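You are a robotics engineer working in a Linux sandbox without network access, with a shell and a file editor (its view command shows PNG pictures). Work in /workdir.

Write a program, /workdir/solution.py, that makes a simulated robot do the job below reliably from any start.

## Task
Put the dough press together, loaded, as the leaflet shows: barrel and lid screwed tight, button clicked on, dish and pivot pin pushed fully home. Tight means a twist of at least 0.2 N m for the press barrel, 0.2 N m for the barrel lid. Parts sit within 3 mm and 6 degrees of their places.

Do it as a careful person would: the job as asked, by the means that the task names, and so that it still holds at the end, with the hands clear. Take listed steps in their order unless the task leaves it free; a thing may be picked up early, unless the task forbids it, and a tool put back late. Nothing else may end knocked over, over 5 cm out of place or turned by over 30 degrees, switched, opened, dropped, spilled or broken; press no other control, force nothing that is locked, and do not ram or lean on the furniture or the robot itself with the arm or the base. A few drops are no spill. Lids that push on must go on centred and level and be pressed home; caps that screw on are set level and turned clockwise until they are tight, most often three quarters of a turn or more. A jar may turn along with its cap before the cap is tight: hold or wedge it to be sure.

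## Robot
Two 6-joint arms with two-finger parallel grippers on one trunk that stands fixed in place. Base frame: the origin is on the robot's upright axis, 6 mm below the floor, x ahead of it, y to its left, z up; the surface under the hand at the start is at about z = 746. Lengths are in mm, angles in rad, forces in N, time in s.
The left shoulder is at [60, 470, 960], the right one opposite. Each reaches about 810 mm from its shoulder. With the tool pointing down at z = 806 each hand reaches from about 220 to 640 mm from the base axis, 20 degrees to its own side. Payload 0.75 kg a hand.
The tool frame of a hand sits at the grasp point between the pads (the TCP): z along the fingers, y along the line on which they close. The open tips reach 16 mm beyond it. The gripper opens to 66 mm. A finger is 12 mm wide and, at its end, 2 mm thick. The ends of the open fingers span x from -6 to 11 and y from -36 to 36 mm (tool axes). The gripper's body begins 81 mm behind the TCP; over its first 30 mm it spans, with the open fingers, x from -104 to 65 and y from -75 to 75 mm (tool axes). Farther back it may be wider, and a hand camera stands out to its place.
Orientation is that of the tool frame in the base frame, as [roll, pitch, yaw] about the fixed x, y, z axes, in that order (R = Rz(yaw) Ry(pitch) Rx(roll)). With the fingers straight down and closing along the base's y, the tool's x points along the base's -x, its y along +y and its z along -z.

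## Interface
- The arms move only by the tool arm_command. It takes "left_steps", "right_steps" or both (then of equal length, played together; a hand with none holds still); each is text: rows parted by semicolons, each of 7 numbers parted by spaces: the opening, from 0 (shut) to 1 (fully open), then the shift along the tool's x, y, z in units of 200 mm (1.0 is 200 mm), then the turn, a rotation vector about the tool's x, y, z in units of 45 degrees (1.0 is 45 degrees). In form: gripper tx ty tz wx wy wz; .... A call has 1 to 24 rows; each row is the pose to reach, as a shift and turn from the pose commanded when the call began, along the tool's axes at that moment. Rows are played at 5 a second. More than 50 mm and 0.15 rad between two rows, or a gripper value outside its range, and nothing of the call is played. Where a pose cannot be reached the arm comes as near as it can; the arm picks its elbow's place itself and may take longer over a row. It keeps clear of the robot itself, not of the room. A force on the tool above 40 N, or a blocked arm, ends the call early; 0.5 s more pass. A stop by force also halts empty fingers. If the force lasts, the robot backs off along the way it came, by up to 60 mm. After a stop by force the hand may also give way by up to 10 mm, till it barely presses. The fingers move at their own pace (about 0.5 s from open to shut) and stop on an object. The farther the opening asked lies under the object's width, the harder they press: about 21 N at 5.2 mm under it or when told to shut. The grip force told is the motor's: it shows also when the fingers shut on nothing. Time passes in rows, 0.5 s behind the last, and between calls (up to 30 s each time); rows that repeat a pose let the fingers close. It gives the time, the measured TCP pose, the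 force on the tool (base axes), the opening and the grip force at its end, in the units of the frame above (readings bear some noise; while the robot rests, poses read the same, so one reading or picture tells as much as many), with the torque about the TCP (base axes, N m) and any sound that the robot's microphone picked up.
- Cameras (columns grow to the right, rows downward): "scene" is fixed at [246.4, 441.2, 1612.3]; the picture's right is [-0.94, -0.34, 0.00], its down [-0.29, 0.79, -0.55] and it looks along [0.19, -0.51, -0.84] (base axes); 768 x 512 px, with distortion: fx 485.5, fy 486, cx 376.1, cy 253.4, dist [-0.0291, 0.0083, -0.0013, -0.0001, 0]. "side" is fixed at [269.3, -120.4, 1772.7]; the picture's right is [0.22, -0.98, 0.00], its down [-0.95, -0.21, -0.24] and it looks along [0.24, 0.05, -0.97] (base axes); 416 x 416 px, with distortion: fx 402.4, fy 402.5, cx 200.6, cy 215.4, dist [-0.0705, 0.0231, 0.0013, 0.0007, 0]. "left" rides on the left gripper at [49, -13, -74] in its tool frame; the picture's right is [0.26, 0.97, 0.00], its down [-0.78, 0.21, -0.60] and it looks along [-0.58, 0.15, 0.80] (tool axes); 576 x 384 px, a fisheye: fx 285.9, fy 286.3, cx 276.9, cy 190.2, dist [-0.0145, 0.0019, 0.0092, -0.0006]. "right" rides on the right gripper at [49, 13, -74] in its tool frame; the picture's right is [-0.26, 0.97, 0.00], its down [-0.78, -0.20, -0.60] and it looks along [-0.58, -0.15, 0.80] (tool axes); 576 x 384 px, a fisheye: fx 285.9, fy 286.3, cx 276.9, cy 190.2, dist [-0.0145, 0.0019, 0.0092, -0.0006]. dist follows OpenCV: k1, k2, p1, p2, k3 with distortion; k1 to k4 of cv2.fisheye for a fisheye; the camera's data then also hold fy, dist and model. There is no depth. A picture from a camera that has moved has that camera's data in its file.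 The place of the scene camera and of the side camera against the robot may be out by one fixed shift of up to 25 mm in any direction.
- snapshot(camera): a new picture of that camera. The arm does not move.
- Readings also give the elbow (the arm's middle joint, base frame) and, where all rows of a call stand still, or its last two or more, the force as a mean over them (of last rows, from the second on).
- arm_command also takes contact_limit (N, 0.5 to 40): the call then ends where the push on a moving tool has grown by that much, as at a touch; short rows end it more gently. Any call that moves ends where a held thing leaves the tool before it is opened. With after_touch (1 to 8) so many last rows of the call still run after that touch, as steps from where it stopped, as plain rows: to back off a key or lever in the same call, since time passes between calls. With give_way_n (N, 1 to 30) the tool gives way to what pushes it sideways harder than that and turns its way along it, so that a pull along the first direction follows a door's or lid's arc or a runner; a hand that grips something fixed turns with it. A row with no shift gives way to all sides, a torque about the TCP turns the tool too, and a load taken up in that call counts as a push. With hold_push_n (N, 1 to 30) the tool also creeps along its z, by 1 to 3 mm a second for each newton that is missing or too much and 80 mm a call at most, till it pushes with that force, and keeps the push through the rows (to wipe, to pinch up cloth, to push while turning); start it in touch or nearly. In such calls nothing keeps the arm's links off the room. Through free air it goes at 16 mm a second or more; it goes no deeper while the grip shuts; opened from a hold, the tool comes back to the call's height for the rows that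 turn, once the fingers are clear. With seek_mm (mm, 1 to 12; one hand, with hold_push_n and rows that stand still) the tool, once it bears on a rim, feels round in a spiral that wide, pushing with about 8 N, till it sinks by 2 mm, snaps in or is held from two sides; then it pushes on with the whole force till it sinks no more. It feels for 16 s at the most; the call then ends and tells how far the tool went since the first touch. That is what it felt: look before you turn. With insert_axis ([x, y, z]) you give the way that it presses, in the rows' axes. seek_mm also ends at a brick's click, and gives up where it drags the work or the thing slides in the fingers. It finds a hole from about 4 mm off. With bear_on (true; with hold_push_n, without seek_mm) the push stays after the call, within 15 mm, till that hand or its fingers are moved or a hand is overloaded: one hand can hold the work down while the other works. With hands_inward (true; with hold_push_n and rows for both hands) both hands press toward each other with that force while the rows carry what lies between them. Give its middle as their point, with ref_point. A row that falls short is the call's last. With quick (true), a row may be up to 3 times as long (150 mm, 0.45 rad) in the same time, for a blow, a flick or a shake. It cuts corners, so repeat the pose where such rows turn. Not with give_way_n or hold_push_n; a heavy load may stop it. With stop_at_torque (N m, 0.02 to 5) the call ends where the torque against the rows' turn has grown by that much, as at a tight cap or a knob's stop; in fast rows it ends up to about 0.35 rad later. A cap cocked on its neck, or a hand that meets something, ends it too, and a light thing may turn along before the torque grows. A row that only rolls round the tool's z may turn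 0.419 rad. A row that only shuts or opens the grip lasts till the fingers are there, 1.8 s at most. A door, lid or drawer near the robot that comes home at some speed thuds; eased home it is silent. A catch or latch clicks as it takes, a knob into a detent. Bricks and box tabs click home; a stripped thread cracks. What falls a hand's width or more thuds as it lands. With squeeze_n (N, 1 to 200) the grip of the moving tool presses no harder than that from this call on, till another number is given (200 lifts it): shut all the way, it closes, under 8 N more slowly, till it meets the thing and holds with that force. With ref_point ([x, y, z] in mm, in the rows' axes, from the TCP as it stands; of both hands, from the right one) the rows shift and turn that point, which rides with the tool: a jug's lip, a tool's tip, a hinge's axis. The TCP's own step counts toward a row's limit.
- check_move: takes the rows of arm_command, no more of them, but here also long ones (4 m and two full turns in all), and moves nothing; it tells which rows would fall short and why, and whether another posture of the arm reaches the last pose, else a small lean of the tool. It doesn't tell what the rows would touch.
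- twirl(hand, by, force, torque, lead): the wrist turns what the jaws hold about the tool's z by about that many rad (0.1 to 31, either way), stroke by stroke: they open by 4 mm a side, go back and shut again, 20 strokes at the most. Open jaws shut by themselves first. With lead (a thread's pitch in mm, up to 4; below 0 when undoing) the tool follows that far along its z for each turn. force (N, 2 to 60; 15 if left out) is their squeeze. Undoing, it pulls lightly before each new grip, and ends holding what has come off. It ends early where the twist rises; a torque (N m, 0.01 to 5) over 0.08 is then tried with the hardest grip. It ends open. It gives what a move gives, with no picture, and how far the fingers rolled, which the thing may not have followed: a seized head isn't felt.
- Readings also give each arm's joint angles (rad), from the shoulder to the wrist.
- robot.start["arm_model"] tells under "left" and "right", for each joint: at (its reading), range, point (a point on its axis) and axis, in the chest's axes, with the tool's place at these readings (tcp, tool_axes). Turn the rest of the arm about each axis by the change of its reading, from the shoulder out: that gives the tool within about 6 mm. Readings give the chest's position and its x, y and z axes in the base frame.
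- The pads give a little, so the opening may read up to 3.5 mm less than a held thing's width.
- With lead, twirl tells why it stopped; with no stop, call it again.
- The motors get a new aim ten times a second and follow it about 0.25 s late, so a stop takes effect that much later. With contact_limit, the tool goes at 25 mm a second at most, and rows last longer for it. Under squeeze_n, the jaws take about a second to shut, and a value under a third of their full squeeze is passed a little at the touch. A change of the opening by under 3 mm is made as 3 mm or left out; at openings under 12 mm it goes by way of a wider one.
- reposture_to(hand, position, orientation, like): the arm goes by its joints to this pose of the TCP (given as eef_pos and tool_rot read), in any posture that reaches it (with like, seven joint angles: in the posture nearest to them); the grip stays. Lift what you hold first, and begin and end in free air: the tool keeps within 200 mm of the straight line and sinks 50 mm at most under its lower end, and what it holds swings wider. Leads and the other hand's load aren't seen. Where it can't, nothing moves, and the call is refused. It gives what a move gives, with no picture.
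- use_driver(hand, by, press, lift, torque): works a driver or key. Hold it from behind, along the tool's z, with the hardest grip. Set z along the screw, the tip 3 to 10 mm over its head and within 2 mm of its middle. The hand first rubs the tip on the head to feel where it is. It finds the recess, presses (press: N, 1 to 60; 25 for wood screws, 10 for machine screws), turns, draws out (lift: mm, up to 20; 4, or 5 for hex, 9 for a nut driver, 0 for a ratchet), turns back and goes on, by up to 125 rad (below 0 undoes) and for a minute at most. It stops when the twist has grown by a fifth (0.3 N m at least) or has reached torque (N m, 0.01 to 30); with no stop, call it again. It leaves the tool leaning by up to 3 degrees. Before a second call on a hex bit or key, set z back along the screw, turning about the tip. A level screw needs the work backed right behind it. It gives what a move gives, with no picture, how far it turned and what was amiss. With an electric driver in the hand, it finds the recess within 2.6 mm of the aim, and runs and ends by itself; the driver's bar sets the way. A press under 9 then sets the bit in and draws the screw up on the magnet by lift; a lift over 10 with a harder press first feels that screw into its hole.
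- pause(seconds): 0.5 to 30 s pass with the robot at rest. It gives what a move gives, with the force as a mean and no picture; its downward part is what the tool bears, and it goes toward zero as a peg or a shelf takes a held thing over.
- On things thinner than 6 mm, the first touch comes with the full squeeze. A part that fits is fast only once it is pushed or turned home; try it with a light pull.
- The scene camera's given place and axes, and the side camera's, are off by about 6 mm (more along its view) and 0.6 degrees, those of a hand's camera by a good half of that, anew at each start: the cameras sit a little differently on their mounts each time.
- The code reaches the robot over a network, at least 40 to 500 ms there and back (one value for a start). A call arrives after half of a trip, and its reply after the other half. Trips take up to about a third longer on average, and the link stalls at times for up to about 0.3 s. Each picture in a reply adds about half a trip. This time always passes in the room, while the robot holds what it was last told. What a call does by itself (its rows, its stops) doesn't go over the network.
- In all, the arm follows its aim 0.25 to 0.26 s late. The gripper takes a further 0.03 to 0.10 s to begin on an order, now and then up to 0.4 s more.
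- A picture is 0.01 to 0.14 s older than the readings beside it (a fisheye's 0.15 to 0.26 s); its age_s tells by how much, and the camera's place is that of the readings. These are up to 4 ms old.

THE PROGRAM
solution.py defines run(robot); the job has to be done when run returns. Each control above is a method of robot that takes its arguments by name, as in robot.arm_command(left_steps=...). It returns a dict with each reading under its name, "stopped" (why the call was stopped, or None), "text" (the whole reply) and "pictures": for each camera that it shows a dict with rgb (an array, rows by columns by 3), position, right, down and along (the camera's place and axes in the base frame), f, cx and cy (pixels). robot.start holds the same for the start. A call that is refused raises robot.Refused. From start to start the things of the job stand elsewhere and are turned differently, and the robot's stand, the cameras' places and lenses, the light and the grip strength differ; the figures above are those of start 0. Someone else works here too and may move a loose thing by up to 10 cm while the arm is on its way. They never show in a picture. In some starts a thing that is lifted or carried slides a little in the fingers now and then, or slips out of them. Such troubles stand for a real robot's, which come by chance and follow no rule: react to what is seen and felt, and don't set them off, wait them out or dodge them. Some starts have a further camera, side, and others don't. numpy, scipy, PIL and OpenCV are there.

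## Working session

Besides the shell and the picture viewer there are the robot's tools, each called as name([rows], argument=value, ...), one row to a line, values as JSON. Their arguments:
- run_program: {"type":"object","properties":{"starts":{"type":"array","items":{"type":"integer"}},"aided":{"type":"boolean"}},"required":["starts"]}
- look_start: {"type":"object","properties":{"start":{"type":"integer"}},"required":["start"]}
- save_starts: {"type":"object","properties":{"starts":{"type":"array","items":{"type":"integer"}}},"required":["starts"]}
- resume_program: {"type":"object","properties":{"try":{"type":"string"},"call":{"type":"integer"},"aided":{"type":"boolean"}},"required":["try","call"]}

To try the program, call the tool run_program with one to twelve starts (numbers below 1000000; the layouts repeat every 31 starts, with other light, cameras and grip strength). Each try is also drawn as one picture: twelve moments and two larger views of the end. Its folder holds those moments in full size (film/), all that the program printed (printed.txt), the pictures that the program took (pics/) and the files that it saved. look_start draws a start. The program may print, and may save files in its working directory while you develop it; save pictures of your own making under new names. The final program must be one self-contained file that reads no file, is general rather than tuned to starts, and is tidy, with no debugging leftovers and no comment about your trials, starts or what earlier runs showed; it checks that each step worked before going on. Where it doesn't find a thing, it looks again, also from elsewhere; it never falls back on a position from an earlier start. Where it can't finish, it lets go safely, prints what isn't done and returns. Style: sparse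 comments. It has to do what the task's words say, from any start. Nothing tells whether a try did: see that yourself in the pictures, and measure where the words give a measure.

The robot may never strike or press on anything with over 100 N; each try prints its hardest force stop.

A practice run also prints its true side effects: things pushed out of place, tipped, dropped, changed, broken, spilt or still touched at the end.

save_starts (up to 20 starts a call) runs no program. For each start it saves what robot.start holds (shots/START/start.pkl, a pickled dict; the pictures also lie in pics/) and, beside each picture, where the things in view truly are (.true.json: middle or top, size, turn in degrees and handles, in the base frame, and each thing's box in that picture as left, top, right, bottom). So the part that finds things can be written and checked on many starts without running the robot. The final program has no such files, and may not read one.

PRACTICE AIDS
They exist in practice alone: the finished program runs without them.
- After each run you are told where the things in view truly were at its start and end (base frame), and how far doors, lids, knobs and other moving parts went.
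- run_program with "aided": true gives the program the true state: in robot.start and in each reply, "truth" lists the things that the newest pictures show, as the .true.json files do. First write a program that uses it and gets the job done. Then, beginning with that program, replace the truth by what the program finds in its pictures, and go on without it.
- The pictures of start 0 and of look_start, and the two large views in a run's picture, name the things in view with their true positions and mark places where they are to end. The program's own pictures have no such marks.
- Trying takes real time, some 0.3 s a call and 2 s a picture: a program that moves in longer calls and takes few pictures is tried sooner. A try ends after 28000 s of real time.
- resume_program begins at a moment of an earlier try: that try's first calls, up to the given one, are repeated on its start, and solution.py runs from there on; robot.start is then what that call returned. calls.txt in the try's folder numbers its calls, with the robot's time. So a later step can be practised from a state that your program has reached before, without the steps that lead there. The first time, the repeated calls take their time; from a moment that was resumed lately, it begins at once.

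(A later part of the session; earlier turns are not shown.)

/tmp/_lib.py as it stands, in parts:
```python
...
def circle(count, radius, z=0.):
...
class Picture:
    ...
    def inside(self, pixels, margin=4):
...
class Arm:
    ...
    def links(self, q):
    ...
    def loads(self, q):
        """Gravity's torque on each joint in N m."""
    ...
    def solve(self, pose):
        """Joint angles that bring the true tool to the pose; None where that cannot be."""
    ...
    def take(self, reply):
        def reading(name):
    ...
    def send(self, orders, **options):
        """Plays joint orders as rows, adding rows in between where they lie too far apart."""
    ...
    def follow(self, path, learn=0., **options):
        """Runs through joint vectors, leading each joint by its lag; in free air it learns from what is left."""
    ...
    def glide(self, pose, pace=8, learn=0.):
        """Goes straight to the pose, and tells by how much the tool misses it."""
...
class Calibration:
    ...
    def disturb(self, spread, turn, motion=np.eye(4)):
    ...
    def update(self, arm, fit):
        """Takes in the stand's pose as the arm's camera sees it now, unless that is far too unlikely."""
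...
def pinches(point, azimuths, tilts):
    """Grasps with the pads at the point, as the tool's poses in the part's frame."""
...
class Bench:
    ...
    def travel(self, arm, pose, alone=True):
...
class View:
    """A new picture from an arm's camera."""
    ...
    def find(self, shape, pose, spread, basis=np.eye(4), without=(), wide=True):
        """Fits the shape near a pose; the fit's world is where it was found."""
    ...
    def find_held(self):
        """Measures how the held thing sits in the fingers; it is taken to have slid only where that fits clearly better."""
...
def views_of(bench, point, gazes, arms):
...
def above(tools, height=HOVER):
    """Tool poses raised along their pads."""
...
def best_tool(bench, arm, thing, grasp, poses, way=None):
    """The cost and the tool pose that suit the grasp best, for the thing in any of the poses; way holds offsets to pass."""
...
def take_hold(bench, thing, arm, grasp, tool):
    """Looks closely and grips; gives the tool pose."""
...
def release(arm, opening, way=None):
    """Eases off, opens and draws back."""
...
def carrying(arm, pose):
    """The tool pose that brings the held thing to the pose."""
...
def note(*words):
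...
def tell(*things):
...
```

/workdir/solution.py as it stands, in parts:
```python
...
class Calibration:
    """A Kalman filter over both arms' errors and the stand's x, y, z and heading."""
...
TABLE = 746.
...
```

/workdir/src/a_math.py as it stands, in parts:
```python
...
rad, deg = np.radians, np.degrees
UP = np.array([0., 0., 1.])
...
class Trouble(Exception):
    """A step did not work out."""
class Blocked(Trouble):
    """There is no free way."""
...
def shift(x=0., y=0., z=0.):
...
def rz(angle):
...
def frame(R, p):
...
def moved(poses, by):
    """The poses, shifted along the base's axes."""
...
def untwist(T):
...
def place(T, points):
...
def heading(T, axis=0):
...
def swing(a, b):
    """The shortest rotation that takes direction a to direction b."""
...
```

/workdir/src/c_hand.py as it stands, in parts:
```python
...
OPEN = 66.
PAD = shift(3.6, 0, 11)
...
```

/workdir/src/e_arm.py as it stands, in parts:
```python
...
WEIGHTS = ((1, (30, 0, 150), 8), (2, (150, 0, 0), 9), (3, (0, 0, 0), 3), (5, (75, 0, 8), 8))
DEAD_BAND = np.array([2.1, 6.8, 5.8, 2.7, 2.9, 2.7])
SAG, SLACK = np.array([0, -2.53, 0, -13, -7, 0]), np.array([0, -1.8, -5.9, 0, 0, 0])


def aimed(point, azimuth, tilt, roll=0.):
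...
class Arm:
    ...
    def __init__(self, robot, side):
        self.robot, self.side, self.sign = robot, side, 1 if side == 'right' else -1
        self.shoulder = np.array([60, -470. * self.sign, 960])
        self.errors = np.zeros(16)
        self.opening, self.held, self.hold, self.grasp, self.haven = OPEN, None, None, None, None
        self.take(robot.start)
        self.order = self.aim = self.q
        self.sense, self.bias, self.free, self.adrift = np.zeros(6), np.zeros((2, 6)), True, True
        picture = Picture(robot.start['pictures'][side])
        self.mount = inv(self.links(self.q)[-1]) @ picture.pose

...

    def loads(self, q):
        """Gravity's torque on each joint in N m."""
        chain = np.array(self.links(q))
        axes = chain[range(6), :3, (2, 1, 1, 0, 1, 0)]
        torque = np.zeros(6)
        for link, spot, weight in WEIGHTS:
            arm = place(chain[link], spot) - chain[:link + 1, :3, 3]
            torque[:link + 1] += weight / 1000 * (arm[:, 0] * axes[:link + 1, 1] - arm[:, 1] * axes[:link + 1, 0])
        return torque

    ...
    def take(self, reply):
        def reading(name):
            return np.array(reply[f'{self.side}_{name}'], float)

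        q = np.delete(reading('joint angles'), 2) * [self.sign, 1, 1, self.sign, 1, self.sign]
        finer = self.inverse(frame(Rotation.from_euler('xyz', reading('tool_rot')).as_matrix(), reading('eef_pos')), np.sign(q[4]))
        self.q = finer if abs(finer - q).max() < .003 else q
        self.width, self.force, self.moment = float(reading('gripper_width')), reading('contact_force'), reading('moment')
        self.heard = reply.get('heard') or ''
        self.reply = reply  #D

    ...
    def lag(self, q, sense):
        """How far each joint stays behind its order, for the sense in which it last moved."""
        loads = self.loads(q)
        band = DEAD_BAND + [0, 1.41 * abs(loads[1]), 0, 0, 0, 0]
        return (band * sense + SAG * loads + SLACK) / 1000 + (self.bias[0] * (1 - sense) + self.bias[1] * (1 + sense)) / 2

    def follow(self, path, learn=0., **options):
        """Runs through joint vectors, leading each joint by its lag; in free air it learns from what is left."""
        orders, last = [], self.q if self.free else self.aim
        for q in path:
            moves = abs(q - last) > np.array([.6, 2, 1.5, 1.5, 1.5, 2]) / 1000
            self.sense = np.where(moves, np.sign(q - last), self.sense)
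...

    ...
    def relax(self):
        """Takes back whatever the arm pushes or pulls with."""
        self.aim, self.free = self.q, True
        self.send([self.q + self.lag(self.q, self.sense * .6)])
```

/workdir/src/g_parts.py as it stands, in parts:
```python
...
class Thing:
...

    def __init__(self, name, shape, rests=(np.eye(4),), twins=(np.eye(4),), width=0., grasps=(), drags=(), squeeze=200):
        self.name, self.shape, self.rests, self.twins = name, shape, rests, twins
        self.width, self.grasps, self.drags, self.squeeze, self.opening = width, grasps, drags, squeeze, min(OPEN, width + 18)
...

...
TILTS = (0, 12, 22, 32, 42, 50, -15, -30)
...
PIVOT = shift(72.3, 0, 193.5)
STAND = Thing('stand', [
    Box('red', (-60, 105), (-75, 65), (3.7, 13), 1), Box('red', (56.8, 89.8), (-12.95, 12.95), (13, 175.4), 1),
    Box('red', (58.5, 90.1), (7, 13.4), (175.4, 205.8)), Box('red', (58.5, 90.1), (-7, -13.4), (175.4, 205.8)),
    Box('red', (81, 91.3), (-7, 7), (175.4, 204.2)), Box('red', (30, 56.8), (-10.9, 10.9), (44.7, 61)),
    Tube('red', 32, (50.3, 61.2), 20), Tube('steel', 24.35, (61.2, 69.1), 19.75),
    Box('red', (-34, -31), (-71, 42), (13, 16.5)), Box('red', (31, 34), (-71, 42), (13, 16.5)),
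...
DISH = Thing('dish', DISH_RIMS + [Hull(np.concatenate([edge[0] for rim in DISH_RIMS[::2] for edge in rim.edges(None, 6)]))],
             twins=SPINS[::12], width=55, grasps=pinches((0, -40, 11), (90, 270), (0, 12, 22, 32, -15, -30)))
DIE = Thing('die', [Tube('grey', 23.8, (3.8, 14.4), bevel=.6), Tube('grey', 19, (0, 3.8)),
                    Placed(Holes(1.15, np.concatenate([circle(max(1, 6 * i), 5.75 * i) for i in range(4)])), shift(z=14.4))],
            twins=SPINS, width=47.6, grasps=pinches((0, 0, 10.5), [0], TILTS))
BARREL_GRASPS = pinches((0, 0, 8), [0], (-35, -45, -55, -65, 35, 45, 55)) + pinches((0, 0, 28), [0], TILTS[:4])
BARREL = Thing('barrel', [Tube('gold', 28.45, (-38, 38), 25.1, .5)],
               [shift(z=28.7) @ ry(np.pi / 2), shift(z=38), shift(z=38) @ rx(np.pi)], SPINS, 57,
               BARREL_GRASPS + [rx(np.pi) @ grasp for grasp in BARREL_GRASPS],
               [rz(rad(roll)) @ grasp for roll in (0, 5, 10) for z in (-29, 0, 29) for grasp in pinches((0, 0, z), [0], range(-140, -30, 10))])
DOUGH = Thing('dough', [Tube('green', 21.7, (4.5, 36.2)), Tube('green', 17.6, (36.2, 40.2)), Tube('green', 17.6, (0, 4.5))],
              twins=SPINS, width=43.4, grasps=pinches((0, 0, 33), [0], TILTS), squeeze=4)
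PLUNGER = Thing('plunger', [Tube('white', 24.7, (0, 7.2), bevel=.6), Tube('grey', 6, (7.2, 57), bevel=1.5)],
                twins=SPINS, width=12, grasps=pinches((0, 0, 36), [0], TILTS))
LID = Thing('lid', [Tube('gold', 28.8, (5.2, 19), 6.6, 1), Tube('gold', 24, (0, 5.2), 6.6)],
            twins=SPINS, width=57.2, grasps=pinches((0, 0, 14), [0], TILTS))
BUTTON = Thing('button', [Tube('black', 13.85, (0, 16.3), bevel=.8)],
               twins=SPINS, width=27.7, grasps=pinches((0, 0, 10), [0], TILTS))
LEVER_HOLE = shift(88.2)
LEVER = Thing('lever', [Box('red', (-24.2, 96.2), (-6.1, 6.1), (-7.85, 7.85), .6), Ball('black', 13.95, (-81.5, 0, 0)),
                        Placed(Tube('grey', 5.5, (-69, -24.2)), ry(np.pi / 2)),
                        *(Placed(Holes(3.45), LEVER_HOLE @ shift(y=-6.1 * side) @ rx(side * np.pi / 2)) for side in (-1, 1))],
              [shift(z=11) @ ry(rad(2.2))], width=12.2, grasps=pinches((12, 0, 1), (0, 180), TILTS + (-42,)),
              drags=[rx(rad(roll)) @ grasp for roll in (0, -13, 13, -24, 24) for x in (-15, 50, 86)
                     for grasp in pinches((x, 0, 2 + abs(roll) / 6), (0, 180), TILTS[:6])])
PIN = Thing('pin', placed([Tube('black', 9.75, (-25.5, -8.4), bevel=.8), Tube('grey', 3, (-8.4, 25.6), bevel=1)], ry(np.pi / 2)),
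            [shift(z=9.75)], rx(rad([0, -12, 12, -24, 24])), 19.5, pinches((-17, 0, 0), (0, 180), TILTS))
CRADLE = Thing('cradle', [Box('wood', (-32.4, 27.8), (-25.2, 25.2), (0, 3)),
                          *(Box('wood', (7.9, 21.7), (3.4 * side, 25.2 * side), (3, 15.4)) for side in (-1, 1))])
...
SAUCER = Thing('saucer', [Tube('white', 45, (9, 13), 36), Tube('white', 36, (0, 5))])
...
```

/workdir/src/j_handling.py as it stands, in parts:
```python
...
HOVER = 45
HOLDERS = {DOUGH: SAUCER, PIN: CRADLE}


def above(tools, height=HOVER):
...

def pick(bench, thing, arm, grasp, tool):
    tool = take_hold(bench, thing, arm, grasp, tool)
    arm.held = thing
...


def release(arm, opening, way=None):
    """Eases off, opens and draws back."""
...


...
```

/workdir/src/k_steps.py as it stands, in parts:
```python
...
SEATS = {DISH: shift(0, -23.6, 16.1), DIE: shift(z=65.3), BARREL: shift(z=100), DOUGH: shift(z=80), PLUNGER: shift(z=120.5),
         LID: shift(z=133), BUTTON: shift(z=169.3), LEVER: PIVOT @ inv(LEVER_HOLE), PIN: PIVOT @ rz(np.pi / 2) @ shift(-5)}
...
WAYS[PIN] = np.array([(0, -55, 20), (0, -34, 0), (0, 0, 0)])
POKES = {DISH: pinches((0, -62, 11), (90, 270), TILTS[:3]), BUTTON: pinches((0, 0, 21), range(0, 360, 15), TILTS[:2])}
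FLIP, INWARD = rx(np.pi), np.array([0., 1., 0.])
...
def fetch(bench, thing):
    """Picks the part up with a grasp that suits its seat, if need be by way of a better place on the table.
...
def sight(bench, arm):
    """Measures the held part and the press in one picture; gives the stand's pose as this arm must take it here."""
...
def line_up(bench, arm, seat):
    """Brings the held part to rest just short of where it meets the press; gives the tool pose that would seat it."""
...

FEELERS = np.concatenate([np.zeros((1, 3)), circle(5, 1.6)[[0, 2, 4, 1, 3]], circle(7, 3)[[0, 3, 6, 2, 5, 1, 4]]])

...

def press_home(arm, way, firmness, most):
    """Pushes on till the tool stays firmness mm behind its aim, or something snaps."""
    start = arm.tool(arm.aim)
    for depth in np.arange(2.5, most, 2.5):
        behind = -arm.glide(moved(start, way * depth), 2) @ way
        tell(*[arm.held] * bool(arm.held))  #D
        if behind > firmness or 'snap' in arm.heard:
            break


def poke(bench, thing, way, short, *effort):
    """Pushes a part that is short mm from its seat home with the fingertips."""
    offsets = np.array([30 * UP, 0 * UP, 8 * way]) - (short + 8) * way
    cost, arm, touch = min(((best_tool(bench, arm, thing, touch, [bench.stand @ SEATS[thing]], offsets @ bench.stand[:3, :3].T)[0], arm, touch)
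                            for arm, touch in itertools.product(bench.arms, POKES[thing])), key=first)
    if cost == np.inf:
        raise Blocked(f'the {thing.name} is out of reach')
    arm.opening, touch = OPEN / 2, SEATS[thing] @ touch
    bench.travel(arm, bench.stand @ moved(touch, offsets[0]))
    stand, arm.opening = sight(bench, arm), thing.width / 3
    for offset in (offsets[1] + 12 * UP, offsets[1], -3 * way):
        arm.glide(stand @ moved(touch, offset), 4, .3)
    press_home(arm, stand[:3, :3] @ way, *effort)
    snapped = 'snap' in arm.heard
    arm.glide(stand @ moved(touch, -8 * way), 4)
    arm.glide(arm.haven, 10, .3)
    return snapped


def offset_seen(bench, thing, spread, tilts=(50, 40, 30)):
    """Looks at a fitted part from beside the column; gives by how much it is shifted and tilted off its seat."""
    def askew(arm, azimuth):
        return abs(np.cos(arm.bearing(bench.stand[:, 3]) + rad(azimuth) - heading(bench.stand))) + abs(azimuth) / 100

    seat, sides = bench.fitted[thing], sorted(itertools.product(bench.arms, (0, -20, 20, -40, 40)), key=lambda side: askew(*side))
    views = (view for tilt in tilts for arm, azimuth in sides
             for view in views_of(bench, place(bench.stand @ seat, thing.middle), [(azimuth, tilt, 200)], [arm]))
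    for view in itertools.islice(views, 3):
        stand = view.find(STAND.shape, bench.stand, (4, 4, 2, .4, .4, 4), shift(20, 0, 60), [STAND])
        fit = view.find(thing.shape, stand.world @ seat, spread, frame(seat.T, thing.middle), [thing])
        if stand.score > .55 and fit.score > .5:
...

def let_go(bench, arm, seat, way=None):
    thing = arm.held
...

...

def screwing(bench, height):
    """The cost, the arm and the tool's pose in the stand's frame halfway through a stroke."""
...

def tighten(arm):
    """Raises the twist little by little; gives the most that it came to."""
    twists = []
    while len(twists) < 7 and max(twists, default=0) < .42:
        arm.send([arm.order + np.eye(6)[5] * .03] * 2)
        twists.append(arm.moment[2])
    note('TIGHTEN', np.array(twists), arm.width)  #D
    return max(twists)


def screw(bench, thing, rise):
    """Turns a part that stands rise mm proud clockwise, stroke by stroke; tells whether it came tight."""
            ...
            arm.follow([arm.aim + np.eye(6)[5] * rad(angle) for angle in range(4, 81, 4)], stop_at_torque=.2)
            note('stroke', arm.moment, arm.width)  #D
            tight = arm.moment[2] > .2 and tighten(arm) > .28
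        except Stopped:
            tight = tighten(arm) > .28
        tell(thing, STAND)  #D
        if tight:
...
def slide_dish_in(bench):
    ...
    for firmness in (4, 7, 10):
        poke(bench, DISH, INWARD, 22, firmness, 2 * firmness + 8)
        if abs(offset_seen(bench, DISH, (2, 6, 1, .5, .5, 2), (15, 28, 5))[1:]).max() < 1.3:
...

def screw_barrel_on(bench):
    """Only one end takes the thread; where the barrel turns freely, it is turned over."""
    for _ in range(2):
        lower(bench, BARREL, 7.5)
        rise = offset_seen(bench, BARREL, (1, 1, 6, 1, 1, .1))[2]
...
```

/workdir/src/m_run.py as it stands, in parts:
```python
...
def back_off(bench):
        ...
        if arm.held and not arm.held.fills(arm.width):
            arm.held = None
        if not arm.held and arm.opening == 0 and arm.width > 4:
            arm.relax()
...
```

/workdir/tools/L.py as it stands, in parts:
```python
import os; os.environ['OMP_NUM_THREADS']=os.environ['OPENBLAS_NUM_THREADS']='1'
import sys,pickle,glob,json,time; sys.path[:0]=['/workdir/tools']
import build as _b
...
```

```bash
cd /workdir
cat > /tmp/e.py <<'E'
import sys; sys.path.insert(0,'/workdir/tools'); from ed import ed
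ed('e_arm',
"SAG, SLACK = np.array([0, -2.53, 0, -13, -7, 0]), np.array([0, -1.8, -5.9, 0, 0, 0])\n",
"SAG, SLACK = np.array([0, -2.53, 0, -13, -7, 0]), np.array([0, -1.8, -5.9, 0, 0, 0])\nGIVE = np.array([0, 3.7, 3, 12, 12, 0])\n",
"    def loads(self, q):","    def loads(self, q, weights=WEIGHTS):",
"in WEIGHTS:","in weights:",
"        self.take(robot.start)\n","        self.burden, self.heard = 0, ''\n        self.take(robot.start)\n",
"        self.width, self.force, self.moment = float(reading('gripper_width')), reading('contact_force'), reading('moment')\n        self.heard = reply.get('heard') or ''\n",
"        self.width, self.torque = float(reading('gripper_width')), reading('moment') @ self.links(q)[-1][:3, 2]\n        self.heard += reply.get('heard') or ''\n        self.force, self.moment = reading('contact_force'), reading('moment')  #D\n",
("        loads = self.loads(q)\n        band","    def follow"),
'''        loads, extra = self.loads(q), self.loads(q, [(6, PAD[:3, 3], self.burden)])
        band = DEAD_BAND + [0, 1.41 * abs(loads[1] + extra[1]), 0, 0, 0, 0]
        learnt = (self.bias[0] * (1 - sense) + self.bias[1] * (1 + sense)) / 2
        return (band * sense + SAG * loads - GIVE * extra + SLACK) / 1000 + learnt

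''',
"        self.aim, self.free = self.q, True\n        self.send([self.q + self.lag(self.q, self.sense * .6)])",
"        self.aim, self.free, self.burden = self.q, True, 0\n        self.send([self.q + self.lag(self.q, self.sense * .6)])")
ed('g_parts',"drags=(), squeeze=200):\n        self.name, self.shape, self.rests, self.twins = name, shape, rests, twins","drags=(), squeeze=200, weight=0):\n        self.name, self.shape, self.rests, self.twins, self.weight = name, shape, rests, twins, weight",
"range(-140, -30, 10))])","range(-140, -30, 10))],\n               weight=3.7)",
"grasps=pinches((0, 0, 10.5), [0], TILTS))","grasps=pinches((0, 0, 12), [0], TILTS), weight=.7)",
"grasps=pinches((0, 0, 14), [0], TILTS))","grasps=pinches((0, 0, 14), [0], TILTS), weight=2)",
"TILTS[:6])])\nPIN","TILTS[:6])], weight=2.3)\nPIN")
ed('j_handling',("def pick(","def release"),
'''def feed(arm, tool, way, tip, enough, inside=0, lead=6, watch=None):
    """Advances the held part till its tip is enough mm short of where the tool pose puts it, or rests nearer than inside.

    Where it catches sooner, it tries beside and a little harder. watch gives the tool pose anew after each step.
    Tells whether it got there.
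    """
    def offset():
        miss = place((arm.tool() - tool) @ arm.hold, tip)
        return -miss @ way, miss - (miss @ way) * way

    deepest, aside, trim, catches = offset()[0], np.zeros(3), np.zeros(3), []
    while deepest > enough:
        ahead = lead * min(1 + len(catches) / 8, 1.5)
        arm.glide(moved(tool, aside + trim - way * (max(deepest, enough + 1) - ahead)), 2)
        tool = watch() if watch else tool
        short, beside = offset()
        note('feed', short, beside, aside); tell(arm.held)  #D
        if short > max(deepest - 1.5, enough):
            tries = sum(catch < short + 3 for catch in catches)
            if short < inside or tries == len(FEELERS):
                return short < inside
            catches.append(min(deepest, short))
            trim = np.clip(trim + .6 * (aside - beside), -2.5, 2.5)
            aside = place(swing(UP, way), FEELERS[tries])
            arm.glide(moved(tool, aside + trim - way * (short + 3)), 3)
        deepest = min(deepest, short)
    return True


def pick(bench, thing, arm, grasp, tool):
    tool = take_hold(bench, thing, arm, grasp, tool)
    arm.held, arm.burden, pose = thing, thing.weight, bench.loose.pop(thing)
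    if pose[2, 3] > bench.table + 60 and not feed(arm, above(tool), UP, thing.middle, HOVER - 20):
        bench.loose[thing] = pose
        release(arm, thing.opening)
        raise Trouble(f'the {thing.name} does not come off the press')
    arm.glide(above(tool), 10, .5)
    View(bench, arm).find_held()


''',
"HOLDERS = {DOUGH: SAUCER, PIN: CRADLE}\n",
"HOLDERS = {DOUGH: SAUCER, PIN: CRADLE}\nFEELERS = [0 * UP, 0 * UP, *circle(5, 1.4)[[0, 2, 4, 1, 3]], *circle(7, 2.8)[[0, 3, 6, 2, 5, 1, 4]], 0 * UP, 0 * UP]\n")
ed('m_run',"            arm.held = None\n","            arm.held, arm.burden = None, 0\n")
ed('k_steps',("FEELERS = ","def screwing"),
'''def press_home(arm, way, firmness, most):
    """Pushes on till the tool stays firmness mm behind its aim."""
    start = arm.tool(arm.aim)
    for depth in np.arange(2.5, most, 2.5):
        behind = -arm.glide(moved(start, way * depth), 2) @ way
        tell(*[arm.held] * bool(arm.held))  #D
        if behind > firmness:
            break


@contextlib.contextmanager
def poking(bench, thing, way, short):
    """Sets an arm's fingertips before a part that is up to short mm from its seat, and takes them away afterwards."""
    offsets = np.array([30 * UP, 0 * UP, 8 * way]) - (short + 8) * way
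    cost, arm, touch = min(((best_tool(bench, arm, thing, touch, [bench.stand @ SEATS[thing]], offsets @ bench.stand[:3, :3].T)[0], arm, touch)
                            for arm, touch in itertools.product(bench.arms, POKES[thing])), key=first)
    if cost == np.inf:
        raise Blocked(f'the {thing.name} is out of reach')
    arm.opening, touch = OPEN / 2, SEATS[thing] @ touch
    bench.travel(arm, bench.stand @ moved(touch, offsets[0]))
    stand, arm.opening = sight(bench, arm), thing.width / 3
    for offset in (offsets[1] + 12 * UP, offsets[1], -3 * way):
        arm.glide(stand @ moved(touch, offset), 4, .3)
    yield arm
    arm.glide(stand @ moved(touch, -8 * way), 4)
    arm.glide(arm.haven, 10, .3)


def inspect(bench, thing, spread, tilts=(50, 40, 30)):
    """Looks at a fitted part from beside the column; gives its pose in the stand's frame."""
    def askew(arm, azimuth):
        return abs(np.cos(arm.bearing(bench.stand[:, 3]) + rad(azimuth) - heading(bench.stand))) + abs(azimuth) / 100

    seat, sides = bench.fitted[thing], sorted(itertools.product(bench.arms, (0, -20, 20, -40, 40)), key=lambda side: askew(*side))
    views = (view for tilt in tilts for arm, azimuth in sides
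             for view in views_of(bench, place(bench.stand @ seat, thing.middle), [(azimuth, tilt, 200)], [arm]))
    missing = False
    for view in itertools.islice(views, 3):
        stand = view.find(STAND.shape, bench.stand, (4, 4, 2, .4, .4, 4), shift(20, 0, 60), [STAND])
        if stand.score > .55:
            bench.calibration.disturb(2, .03)
            bench.calibration.update(view.arm, stand)
            fit, missing = view.find(thing.shape, stand.world @ seat, spread, frame(seat.T, thing.middle), [thing]), True
            if fit.score > .5:
                pose = inv(stand.world) @ fit.world
                note('SEEN', thing.name, place(pose - seat, thing.middle), deg(untwist(pose @ inv(seat))[3:]), fit.score); tell(thing, STAND)  #D
                return pose
    if missing:
        unfit(bench, thing, seat)
    raise Trouble('the stand is not where it was')


def offset_seen(bench, thing, *looks):
    return place(inspect(bench, thing, *looks) - bench.fitted[thing], thing.middle)


def unfit(bench, thing, pose):
    bench.loose[thing] = bench.stand @ pose
    del bench.fitted[thing]
    raise Trouble(f'the {thing.name} is not in its place')


def let_go(bench, arm, seat, way=None):
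    thing = arm.held
    bench.fitted[thing] = seat @ rz(heading(arm.grasp @ arm.hold) if thing is DIE else 0)
    release(arm, thing.opening, way)
    tell(thing)  #D


def lower(bench, thing, *depths):
    """Sets a round part down along the press's axis, unless it is there already."""
    if thing not in bench.fitted:
        arm, seat = fetch(bench, thing)
        if not feed(arm, line_up(bench, arm, seat), -UP, UP * seat[2, 2] * thing.points[:, 2].min(), *depths) and thing is not DIE:
            raise Trouble(f'the {thing.name} does not go in')
        let_go(bench, arm, seat)


''',
("def tighten","def screw("),
'''def tighten(arm):
    """Raises the twist little by little; tells whether it became high or stayed so."""
    twists = [0, 0]
    while len(twists) < 12 and twists[-1] < .45:
        arm.send([arm.order + np.eye(6)[5] * .03] * 2)
        twists.append(arm.torque)
    note('TIGHTEN', np.array(twists[2:]), arm.width)  #D
    return twists[-1] >= .45 or min(twists[-3:]) > .31


''',
"            note('stroke', arm.moment, arm.width)  #D\n            tight = arm.moment[2] > .2 and tighten(arm) > .28\n        except Stopped:\n            tight = tighten(arm) > .28\n",
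"            note('stroke', arm.torque, arm.width)  #D\n            tight = arm.torque > .2 and tighten(arm)\n        except Stopped:\n            tight = tighten(arm)\n",
("        poke(bench, DISH","def screw_barrel_on"),
'''        with poking(bench, DISH, INWARD, 22) as arm:
            press_home(arm, bench.stand[:3, 1], firmness, 2 * firmness + 8)
        if abs(offset_seen(bench, DISH, (2, 6, 1, .5, .5, 2), (15, 28, 5))[1:]).max() < 1.3:
            return
    raise Trouble('the dish does not go home')


def seat_die(bench):
    lower(bench, DIE, 1.5, 2)
    offset = offset_seen(bench, DIE, (1.5, 1.5, 2, 1.5, 1.5, 20), (12, 22, 2))
    if norm(offset) > 2.5:
        unfit(bench, DIE, moved(bench.fitted[DIE], offset))


''',
("        lower(bench, BARREL, 7.5)",""),
'''        lower(bench, BARREL, 7.5, 12)
        rise = offset_seen(bench, BARREL, (1, 1, 6, 1, 1, .1))[2]
        if screw(bench, BARREL, np.clip(rise, 0, 8)):
            return confirm(bench, BARREL)
        bench.loose[BARREL], bench.either_end = bench.stand @ SEATS[BARREL] @ FLIP, False
        del bench.fitted[BARREL]
    raise Trouble('the barrel does not come tight')


def load_dough(bench):
    lower(bench, DOUGH, 34, 45)


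def insert_plunger(bench):
    lower(bench, PLUNGER, 4, 7)
    offset = offset_seen(bench, PLUNGER, (1, 1, 8, 2, 2, .1))
    if offset[2] > 6:
        unfit(bench, PLUNGER, moved(bench.fitted[PLUNGER], offset))


def screw_lid_on(bench):
    lower(bench, LID, 6.5, 8)
    if not screw(bench, LID, 5.5):
        raise Trouble('the lid does not come tight')
    confirm(bench, LID)


def click_button_on(bench):
    """The push goes through the dough, which bears a brief one without a dent."""
    def clicked():
        return any('snap' in arm.heard for arm in bench.arms)

    lower(bench, BUTTON, 4, 5.5)
    inspect(bench, BUTTON, (1.5, 1.5, 3, 2, 2, .1))
    with poking(bench, BUTTON, -UP, 5) as arm:
        for depth in (22, 28, 35, 42):
            if not clicked():
                arm.jab(-depth * UP)
                note('JAB', depth, arm.heard); tell(PLUNGER)  #D
    if not clicked():
        raise Trouble('the button does not click')
    confirm(bench, BUTTON)


def lay_lever_in(bench):
    if LEVER not in bench.fitted:
        arm, seat = fetch(bench, LEVER)

        def watch():
            return carrying(arm, sight(bench, arm) @ shift(-2) @ seat)

        if not feed(arm, line_up(bench, arm, shift(-2) @ seat), -UP, LEVER_HOLE[:3, 3], 8, lead=4.5, watch=watch):
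            raise Trouble('the lever does not go in')
        tool = watch()
        for along, height in ((2, 3), (5, 2), (6, 0), (5, -3)):
            arm.glide(moved(tool, bench.stand[:3, 0] * along + UP * height), 2)
        let_go(bench, arm, seat)
    pose = inspect(bench, LEVER, (3, .7, 2, .3, 2, 1))
    if norm((pose @ LEVER_HOLE - PIVOT)[::2, 3]) > 2.5:
        unfit(bench, LEVER, pose)


def push_pin_home(bench):
    way = bench.stand[:3, 1]
    if PIN not in bench.fitted:
        arm, seat = fetch(bench, PIN)
        if not feed(arm, line_up(bench, arm, seat), way, (25, 0, 0), 2, 3, 7):
            raise Trouble('the pin does not go in')
        press_home(arm, way, 7, 9)
        let_go(bench, arm, seat, 20 * UP - 20 * way)
    for firmness in (8, 11, 14):
        short = -offset_seen(bench, PIN, (.7, 4, .7, 1, .1, 1), (5, 18, 30))[1]
        if short < 1.2:
            return
        with poking(bench, PIN, INWARD, short) as arm:
            press_home(arm, way, firmness, 2 * firmness)
    raise Trouble('the pin does not go home')
''',
"def let_go(",'''def confirm(bench, thing):
    if abs(offset_seen(bench, thing, (1.5, 1.5, 3, 1.5, 1.5, .1))[2] + 1) > 3:
        raise Trouble(f'the {thing.name} does not sit right')


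def let_go(''',
"BUTTON: pinches((0, 0, 21), range(0, 360, 15), TILTS[:2])}","BUTTON: pinches((0, 0, 21), range(0, 360, 15), TILTS[:2]),\n         PIN: pinches((-32, 0, 0), [0], TILTS[1:6])}")
E
python3 /tmp/e.py; cat > /tmp/e.py <<'E'
import sys; sys.path.insert(0,'/workdir/tools'); from ed import ed
ed('e_arm',"    def settle(",'''    def jab(self, by):
        """Darts by the shift and back."""
        self.follow([self.reach(moved(self.tool(self.aim), by))] * 3 + [self.aim])

    def settle(''',
"    def bearing(",'''    def reach(self, pose):
        q = self.solve(pose)
        if q is None:
            raise Trouble(f'a pose is beyond the {self.side} arm')
        return q

    def bearing(''')
ed('h_bench',"        goal = arm.solve(pose)\n        if goal is None:\n            raise Trouble(f'a pose is beyond the {arm.side} arm')\n","        goal = arm.reach(pose)\n")
E
python3 /tmp/e.py; cat src/l_stand.py
```

```text
# ---------------------------------------------------------------- bringing the stand within reach of both hands
# It is too heavy to lift: shut fingers tow it by its ring, or turn it by a push near a corner.

WORK_PLACE, LEEWAY = np.array([390., 35., -78.]), np.array([35., 70., 38.])
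BALANCE, FOOT_SPREAD = np.array([33., -3, 0]), 80.
FOOTPRINT = Box('none', (-60, 105), (-75, 65), (-999, 999))
CORNERS = np.array(list(itertools.product((-60, 105), (-75, 65), [0], [1])))
# Points on the base's sides, and the inward direction there.
PUSH_POINTS = [((x, y, 8), (0, -np.sign(y), 0)) for x in (-44, 89) for y in (-75, 65)]
PUSH_POINTS += [((x, y, 8), (-np.sign(x), 0, 0)) for x in (-60, 105) for y in (-59, 49)]


class Stroke:
    """The stand's poses during one push, with the fingertips' place at each."""

    def __init__(self, poses, tips):
        self.poses, self.tips = np.concatenate([poses[:1], poses]), tips
        self.checks, self.arm, self.attitude = np.linspace(0, len(poses), 5).astype(int), None, None

    def zones(self):
        return [(STAND, pose) for pose in self.poses[::-2]] + [(FINGERS, tool) for tool in moved(self.attitude, self.tips[::3])]

    def gaps(self, points):
        """How far each point lies from the stand before the stroke, and at the least from stand and fingers during it."""
        gaps = FOOTPRINT.gap((points - self.poses[self.checks, None, :3, 3]) @ self.poses[self.checks, :3, :3])
        return gaps[0], np.minimum(gaps, norm(points[:, :2] - self.tips[self.checks, None, :2], axis=-1) - 16).min(0)

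    def choose_hand(self, bench):
        """Chooses the arm and the tool's attitude that suit the stroke best, and gives their cost."""
        options, ends, ways = [], self.tips[[0, -1]], unit(self.tips[[1, -1]] - self.tips[[0, -2]])
        for arm in bench.arms:
            attitudes = rz(arm.bearing(ends[0])) @ PUSHING
            costs = strain(arm, moved(attitudes, np.r_[self.tips[::-4], ends[:1], ends + UP * HOVER][:, None])).max(0)
            costs += 12 * np.maximum(.2 - attitudes[:, :3, 2] @ ways.T, 0).max(1) ** 2 + 20 * np.maximum(.9 + attitudes[:, 2, 2], 0)
            options += [(cost, arm, attitude) for cost, attitude in zip(costs, attitudes) if cost < 9]
        for cost, self.arm, self.attitude in sorted(options, key=first):
            if self.misses(bench, bench.loose):
                return cost
        return np.inf

    def misses(self, bench, obstacles):
        return all(bench.clearance(self.arm, self.arm.solve(moved(self.attitude, self.tips[i])), 0,
                                   {**obstacles, STAND: self.poses[i], COLUMN: self.poses[i]}, [STAND]) > 11 for i in self.checks)


PUSHING = np.array([aimed((0, 0, 0), *rad(angles)) @ shift(-3.6, 0, -16)
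                    for angles in itertools.product(range(-88, 89, 22), (2, 14, 24, 34, 45), (0, -45, 45))])


def tow(stand, goal):
    step, lever = np.r_[goal - stand[:2, 3], 0], -stand[:3, :3] @ BALANCE
    shares, askew = np.linspace(0, 1, 2 + int(norm(step) / 8)), np.angle(complex(*step[:2]) / complex(*lever[:2]))
    fading = np.exp(-shares * norm(step) * norm(lever) / (FOOT_SPREAD ** 2 + lever @ lever))
    poses = moved(stand @ rz(askew - 2 * np.arctan(np.tan(askew / 2) * fading)), np.outer(shares, step))
    return Stroke(poses, np.r_[poses[:, :3, 3], poses[-1:, :3, 3] + 9 * unit(step)] + 49 * UP)


def shove(stand, point, inward, angle):
    leverage = np.cross(point - BALANCE, inward)[2]
    centre = shift(*BALANCE + np.cross(UP, inward) * FOOT_SPREAD ** 2 / leverage)
    poses = stand @ centre @ rz(np.sign(leverage) * np.linspace(0, angle, 2 + int(angle / .05))) @ inv(centre)
    return Stroke(poses, np.r_[[place(stand, point - 18 * inward)], poses[:, :3] @ np.r_[point - 4 * inward, 1]])


def strokes_from(stand):
    goals = [WORK_PLACE[:2] + offset for offset in itertools.product((-20, 0, 20, 50), (-50, -20, 10, 40, 70))]
    goals += list(stand[:2, 3] + circle(8, 45)[:, :2])
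    return ([tow(stand, goal) for goal in goals if norm(goal - stand[:2, 3]) > 15]
            + [shove(stand, *np.array(push, float), rad(angle)) for push in PUSH_POINTS for angle in (18, 35, 55)])


def misplacement(stand):
    x, y, yaw = np.r_[stand[:2, 3], deg(heading(stand))] - WORK_PLACE
    return abs(np.array([x, y, wrap(yaw, 360)])) / LEEWAY


def work_cost(bench, poses):
    """How awkward the assembly would be with the stand as it is supposed to be."""
    bench.fitted, cost = {}, screwing(bench, 165)[0]
    for thing, seat in SEATS.items():
        if thing in (DISH, DOUGH, LEVER, PIN) and cost < np.inf:
            seated = seating(bench, thing)
            least = min(seated(*each)[0] for each in itertools.product(bench.arms, thing.grasps))
            cost += min((price / 4 + min(seated(arm, grasp)[0], least + 2.5) for price, arm, grasp, _ in grips(bench, thing, poses[thing])),
                        default=np.inf if thing in HOLDERS else least + 2.5)
        bench.fitted[thing] = seat
    return cost


def plan_strokes(bench, fixed):
    """A best-first search for strokes that end with the stand well placed; each comes with the things in its way."""
    points = [place(pose, thing.points) for thing, pose in bench.loose.items()]
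    things, firsts, points = list(bench.loose), np.cumsum([0] + [len(each) for each in points[:-1]]), np.concatenate(points)
    movable, queue, order, visited = [thing for thing in things if thing not in fixed], [], itertools.count(), set()

    def add(cost, plan, stage):
        off = misplacement(plan[-1][0].poses[-1] if plan else bench.stand)
        guess = min(off[:2] @ off[:2], 2.5 + .2 * norm(off[:2])) + min(off[2] ** 2, 2.6 * off[2])
        if cost < np.inf:
            heapq.heappush(queue, (cost + guess, next(order), cost, plan, stage))

    add(0, [], 'reached')
    while queue and len(visited) < 250:
        _, _, cost, plan, stage = heapq.heappop(queue)
        stand = plan[-1][0].poses[-1] if plan else bench.stand
        supposed, cell = bench.supposing(stand, movable), tuple(np.r_[stand[:2, 3] / 18, heading(stand) / .2].round())
        if stage == 'done':
            note('PLAN', cost, len(visited), *[('tow' if s.tips[0][2] > bench.table + 30 else 'shove', *np.r_[s.poses[-1][:2, 3], deg(heading(s.poses[-1]))].round().astype(int).tolist(), *[t.name for t in near]) for s, near in plan])  #D
            return plan
        if stage == 'final':
            lane = min(footprint_gap(LANE, stand, place(bench.loose[thing], thing.points)).min() for thing in fixed)
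            add(cost + (max(work_cost(supposed, bench.loose) - 3.5, 0) / 2 if lane > 8 else np.inf), plan, 'done')
        elif stage == 'proposed' and cell not in visited:
            add(cost + plan[-1][0].choose_hand(supposed) / 2, plan, 'reached')
        elif cell not in visited:
            visited.add(cell)
            if misplacement(stand).max() < 1.4:
                add(cost, plan, 'final')
            cleared = [thing for _, near in plan for thing in near]
            for stroke in strokes_from(stand):
                before, during = (np.minimum.reduceat(gaps, firsts) for gaps in stroke.gaps(points))
                near = {thing: gap for thing, was, gap in zip(things, before, during) if gap < min(20, was - 2)}
                price = sum(.4 * (thing not in cleared) if thing in movable else (20 - gap) / 4 + 20 * (gap < 5) for thing, gap in near.items())
                overhang = bench.ground.gap(CORNERS @ stroke.poses[:, :3].transpose(0, 2, 1)).max(1)
                price += max(overhang.max() - max(overhang[0], 8), 0) / 4
                add(cost + 1.8 + price, plan + [(stroke, [thing for thing in near if thing in movable])], 'proposed')
    raise Blocked('no way to move the stand')


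def make_stroke(bench, stroke):
    arm, attitude = stroke.arm, stroke.attitude
    note('hand', arm.side, attitude[:3, 2])  #D
    arm.opening = OPEN / 2
    bench.travel(arm, moved(attitude, stroke.tips[0] + UP * HOVER))
    tools, lead = moved(attitude, place(sight(bench, arm) @ inv(stroke.poses[0]), stroke.tips)), np.zeros(3)
    arm.opening = 0
    arm.glide(shift(z=25) @ tools[0], 5, .6)
    arm.glide(tools[0], 6)
    tell(STAND)  #D
    try:
        for part in np.array_split(tools[1:], 1 + len(tools) // 4):
            miss = arm.glide(moved(part[-1], lead), 6) + lead
            lead = np.clip(lead - .6 * miss, [-15, -15, -14], 15)
            note('pushed', miss, lead); tell(STAND)  #D
            if norm(miss) > 28:
                break
    finally:
        done = norm(tools[:, :3, 3] - arm.tool()[:3, 3], axis=1).argmin()
        bench.calibration.disturb(15, .3, stroke.poses[done] @ inv(stroke.poses[0]))
        arm.relax()
        back = moved(arm.tool(), 4 * unit(stroke.tips[-2] - stroke.tips[-1]))
        arm.haven = shift(z=HOVER) @ back
        arm.glide(back)
        arm.glide(arm.haven, 12, .3)
    note('EXPECTED', stroke.poses[-1][:2, 3], deg(heading(stroke.poses[-1]))); tell(STAND)  #D
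    if not measure_stand(bench, [arm, arm.partner], 1):
        raise Trouble('the stand is not where it was put')


def place_stand(bench):
    stuck = []
    for _ in range(16):
        fixed = [thing for thing in bench.loose if not thing.grasps or thing in HOLDERS] + stuck
        plan = plan_strokes(bench, fixed)
        goal = plan[-1][0].poses[-1] if plan else bench.stand
        zones = [zone for stroke, _ in plan for zone in stroke.zones()] + [(LANE, goal)]
        if not plan:
            break
        stroke, near = plan[0]
        try:
            for thing, pose in bench.poses([STAND, *fixed]).items():
                if thing in near or not stroke.misses(bench, {thing: pose}):
                    set_aside(bench, thing, zones, pose[:2, 3])
        except Blocked:
            if thing not in bench.loose:
                raise
            stuck.append(thing)
            continue
        make_stroke(bench, stroke)
        stuck = []
    else:
        raise Trouble('the stand does not come to its place')
    for thing, pose in bench.poses([STAND, DISH, *fixed]).items():
        if footprint_gap(LANE, goal, place(pose, thing.points)).min() < 12:
            set_aside(bench, thing, zones, pose[:2, 3])
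    for arm in bench.arms:
        measure_stand(bench, [arm], 3, 6)
```

```bash
cd /workdir && grep -oh "heard: [a-z, ]*" runs/02[5-7]*/out.txt | sort | uniq -c; cat > /tmp/e.py <<'E'
import sys; sys.path.insert(0,'/workdir/tools'); from ed import ed
ed('ia_survey','''    """Finds every loose thing, and the part of the table that is known to bear things."""
    views = []
''','''    """Finds every loose thing, each time from other viewpoints, and the part of the table that is known to bear things."""
    views, (ahead, aside) = [], next(bench.viewpoints)
''',"point = np.array([x, -arm.sign * y, bench.table])","point = np.array([x + ahead, -arm.sign * (y + aside), bench.table])")
ed('h_bench',"        self.calibration = Calibration(self.arms, shift(2000, 0, TABLE))\n","        self.calibration = Calibration(self.arms, shift(2000, 0, TABLE))\n        self.viewpoints = itertools.cycle([(0, 0), (-30, -30), (20, 50), (-50, 70), (40, -60)])\n")
E
python3 /tmp/e.py && python3 tools/build.py dev/t_run.py && python3 -c "import solution" && (python3 -m pyflakes solution.py 2>&1 | head)
```

```text
      6 heard: snap
      2 heard: thud
2210 lines
python3.13: No module named pyflakes
```

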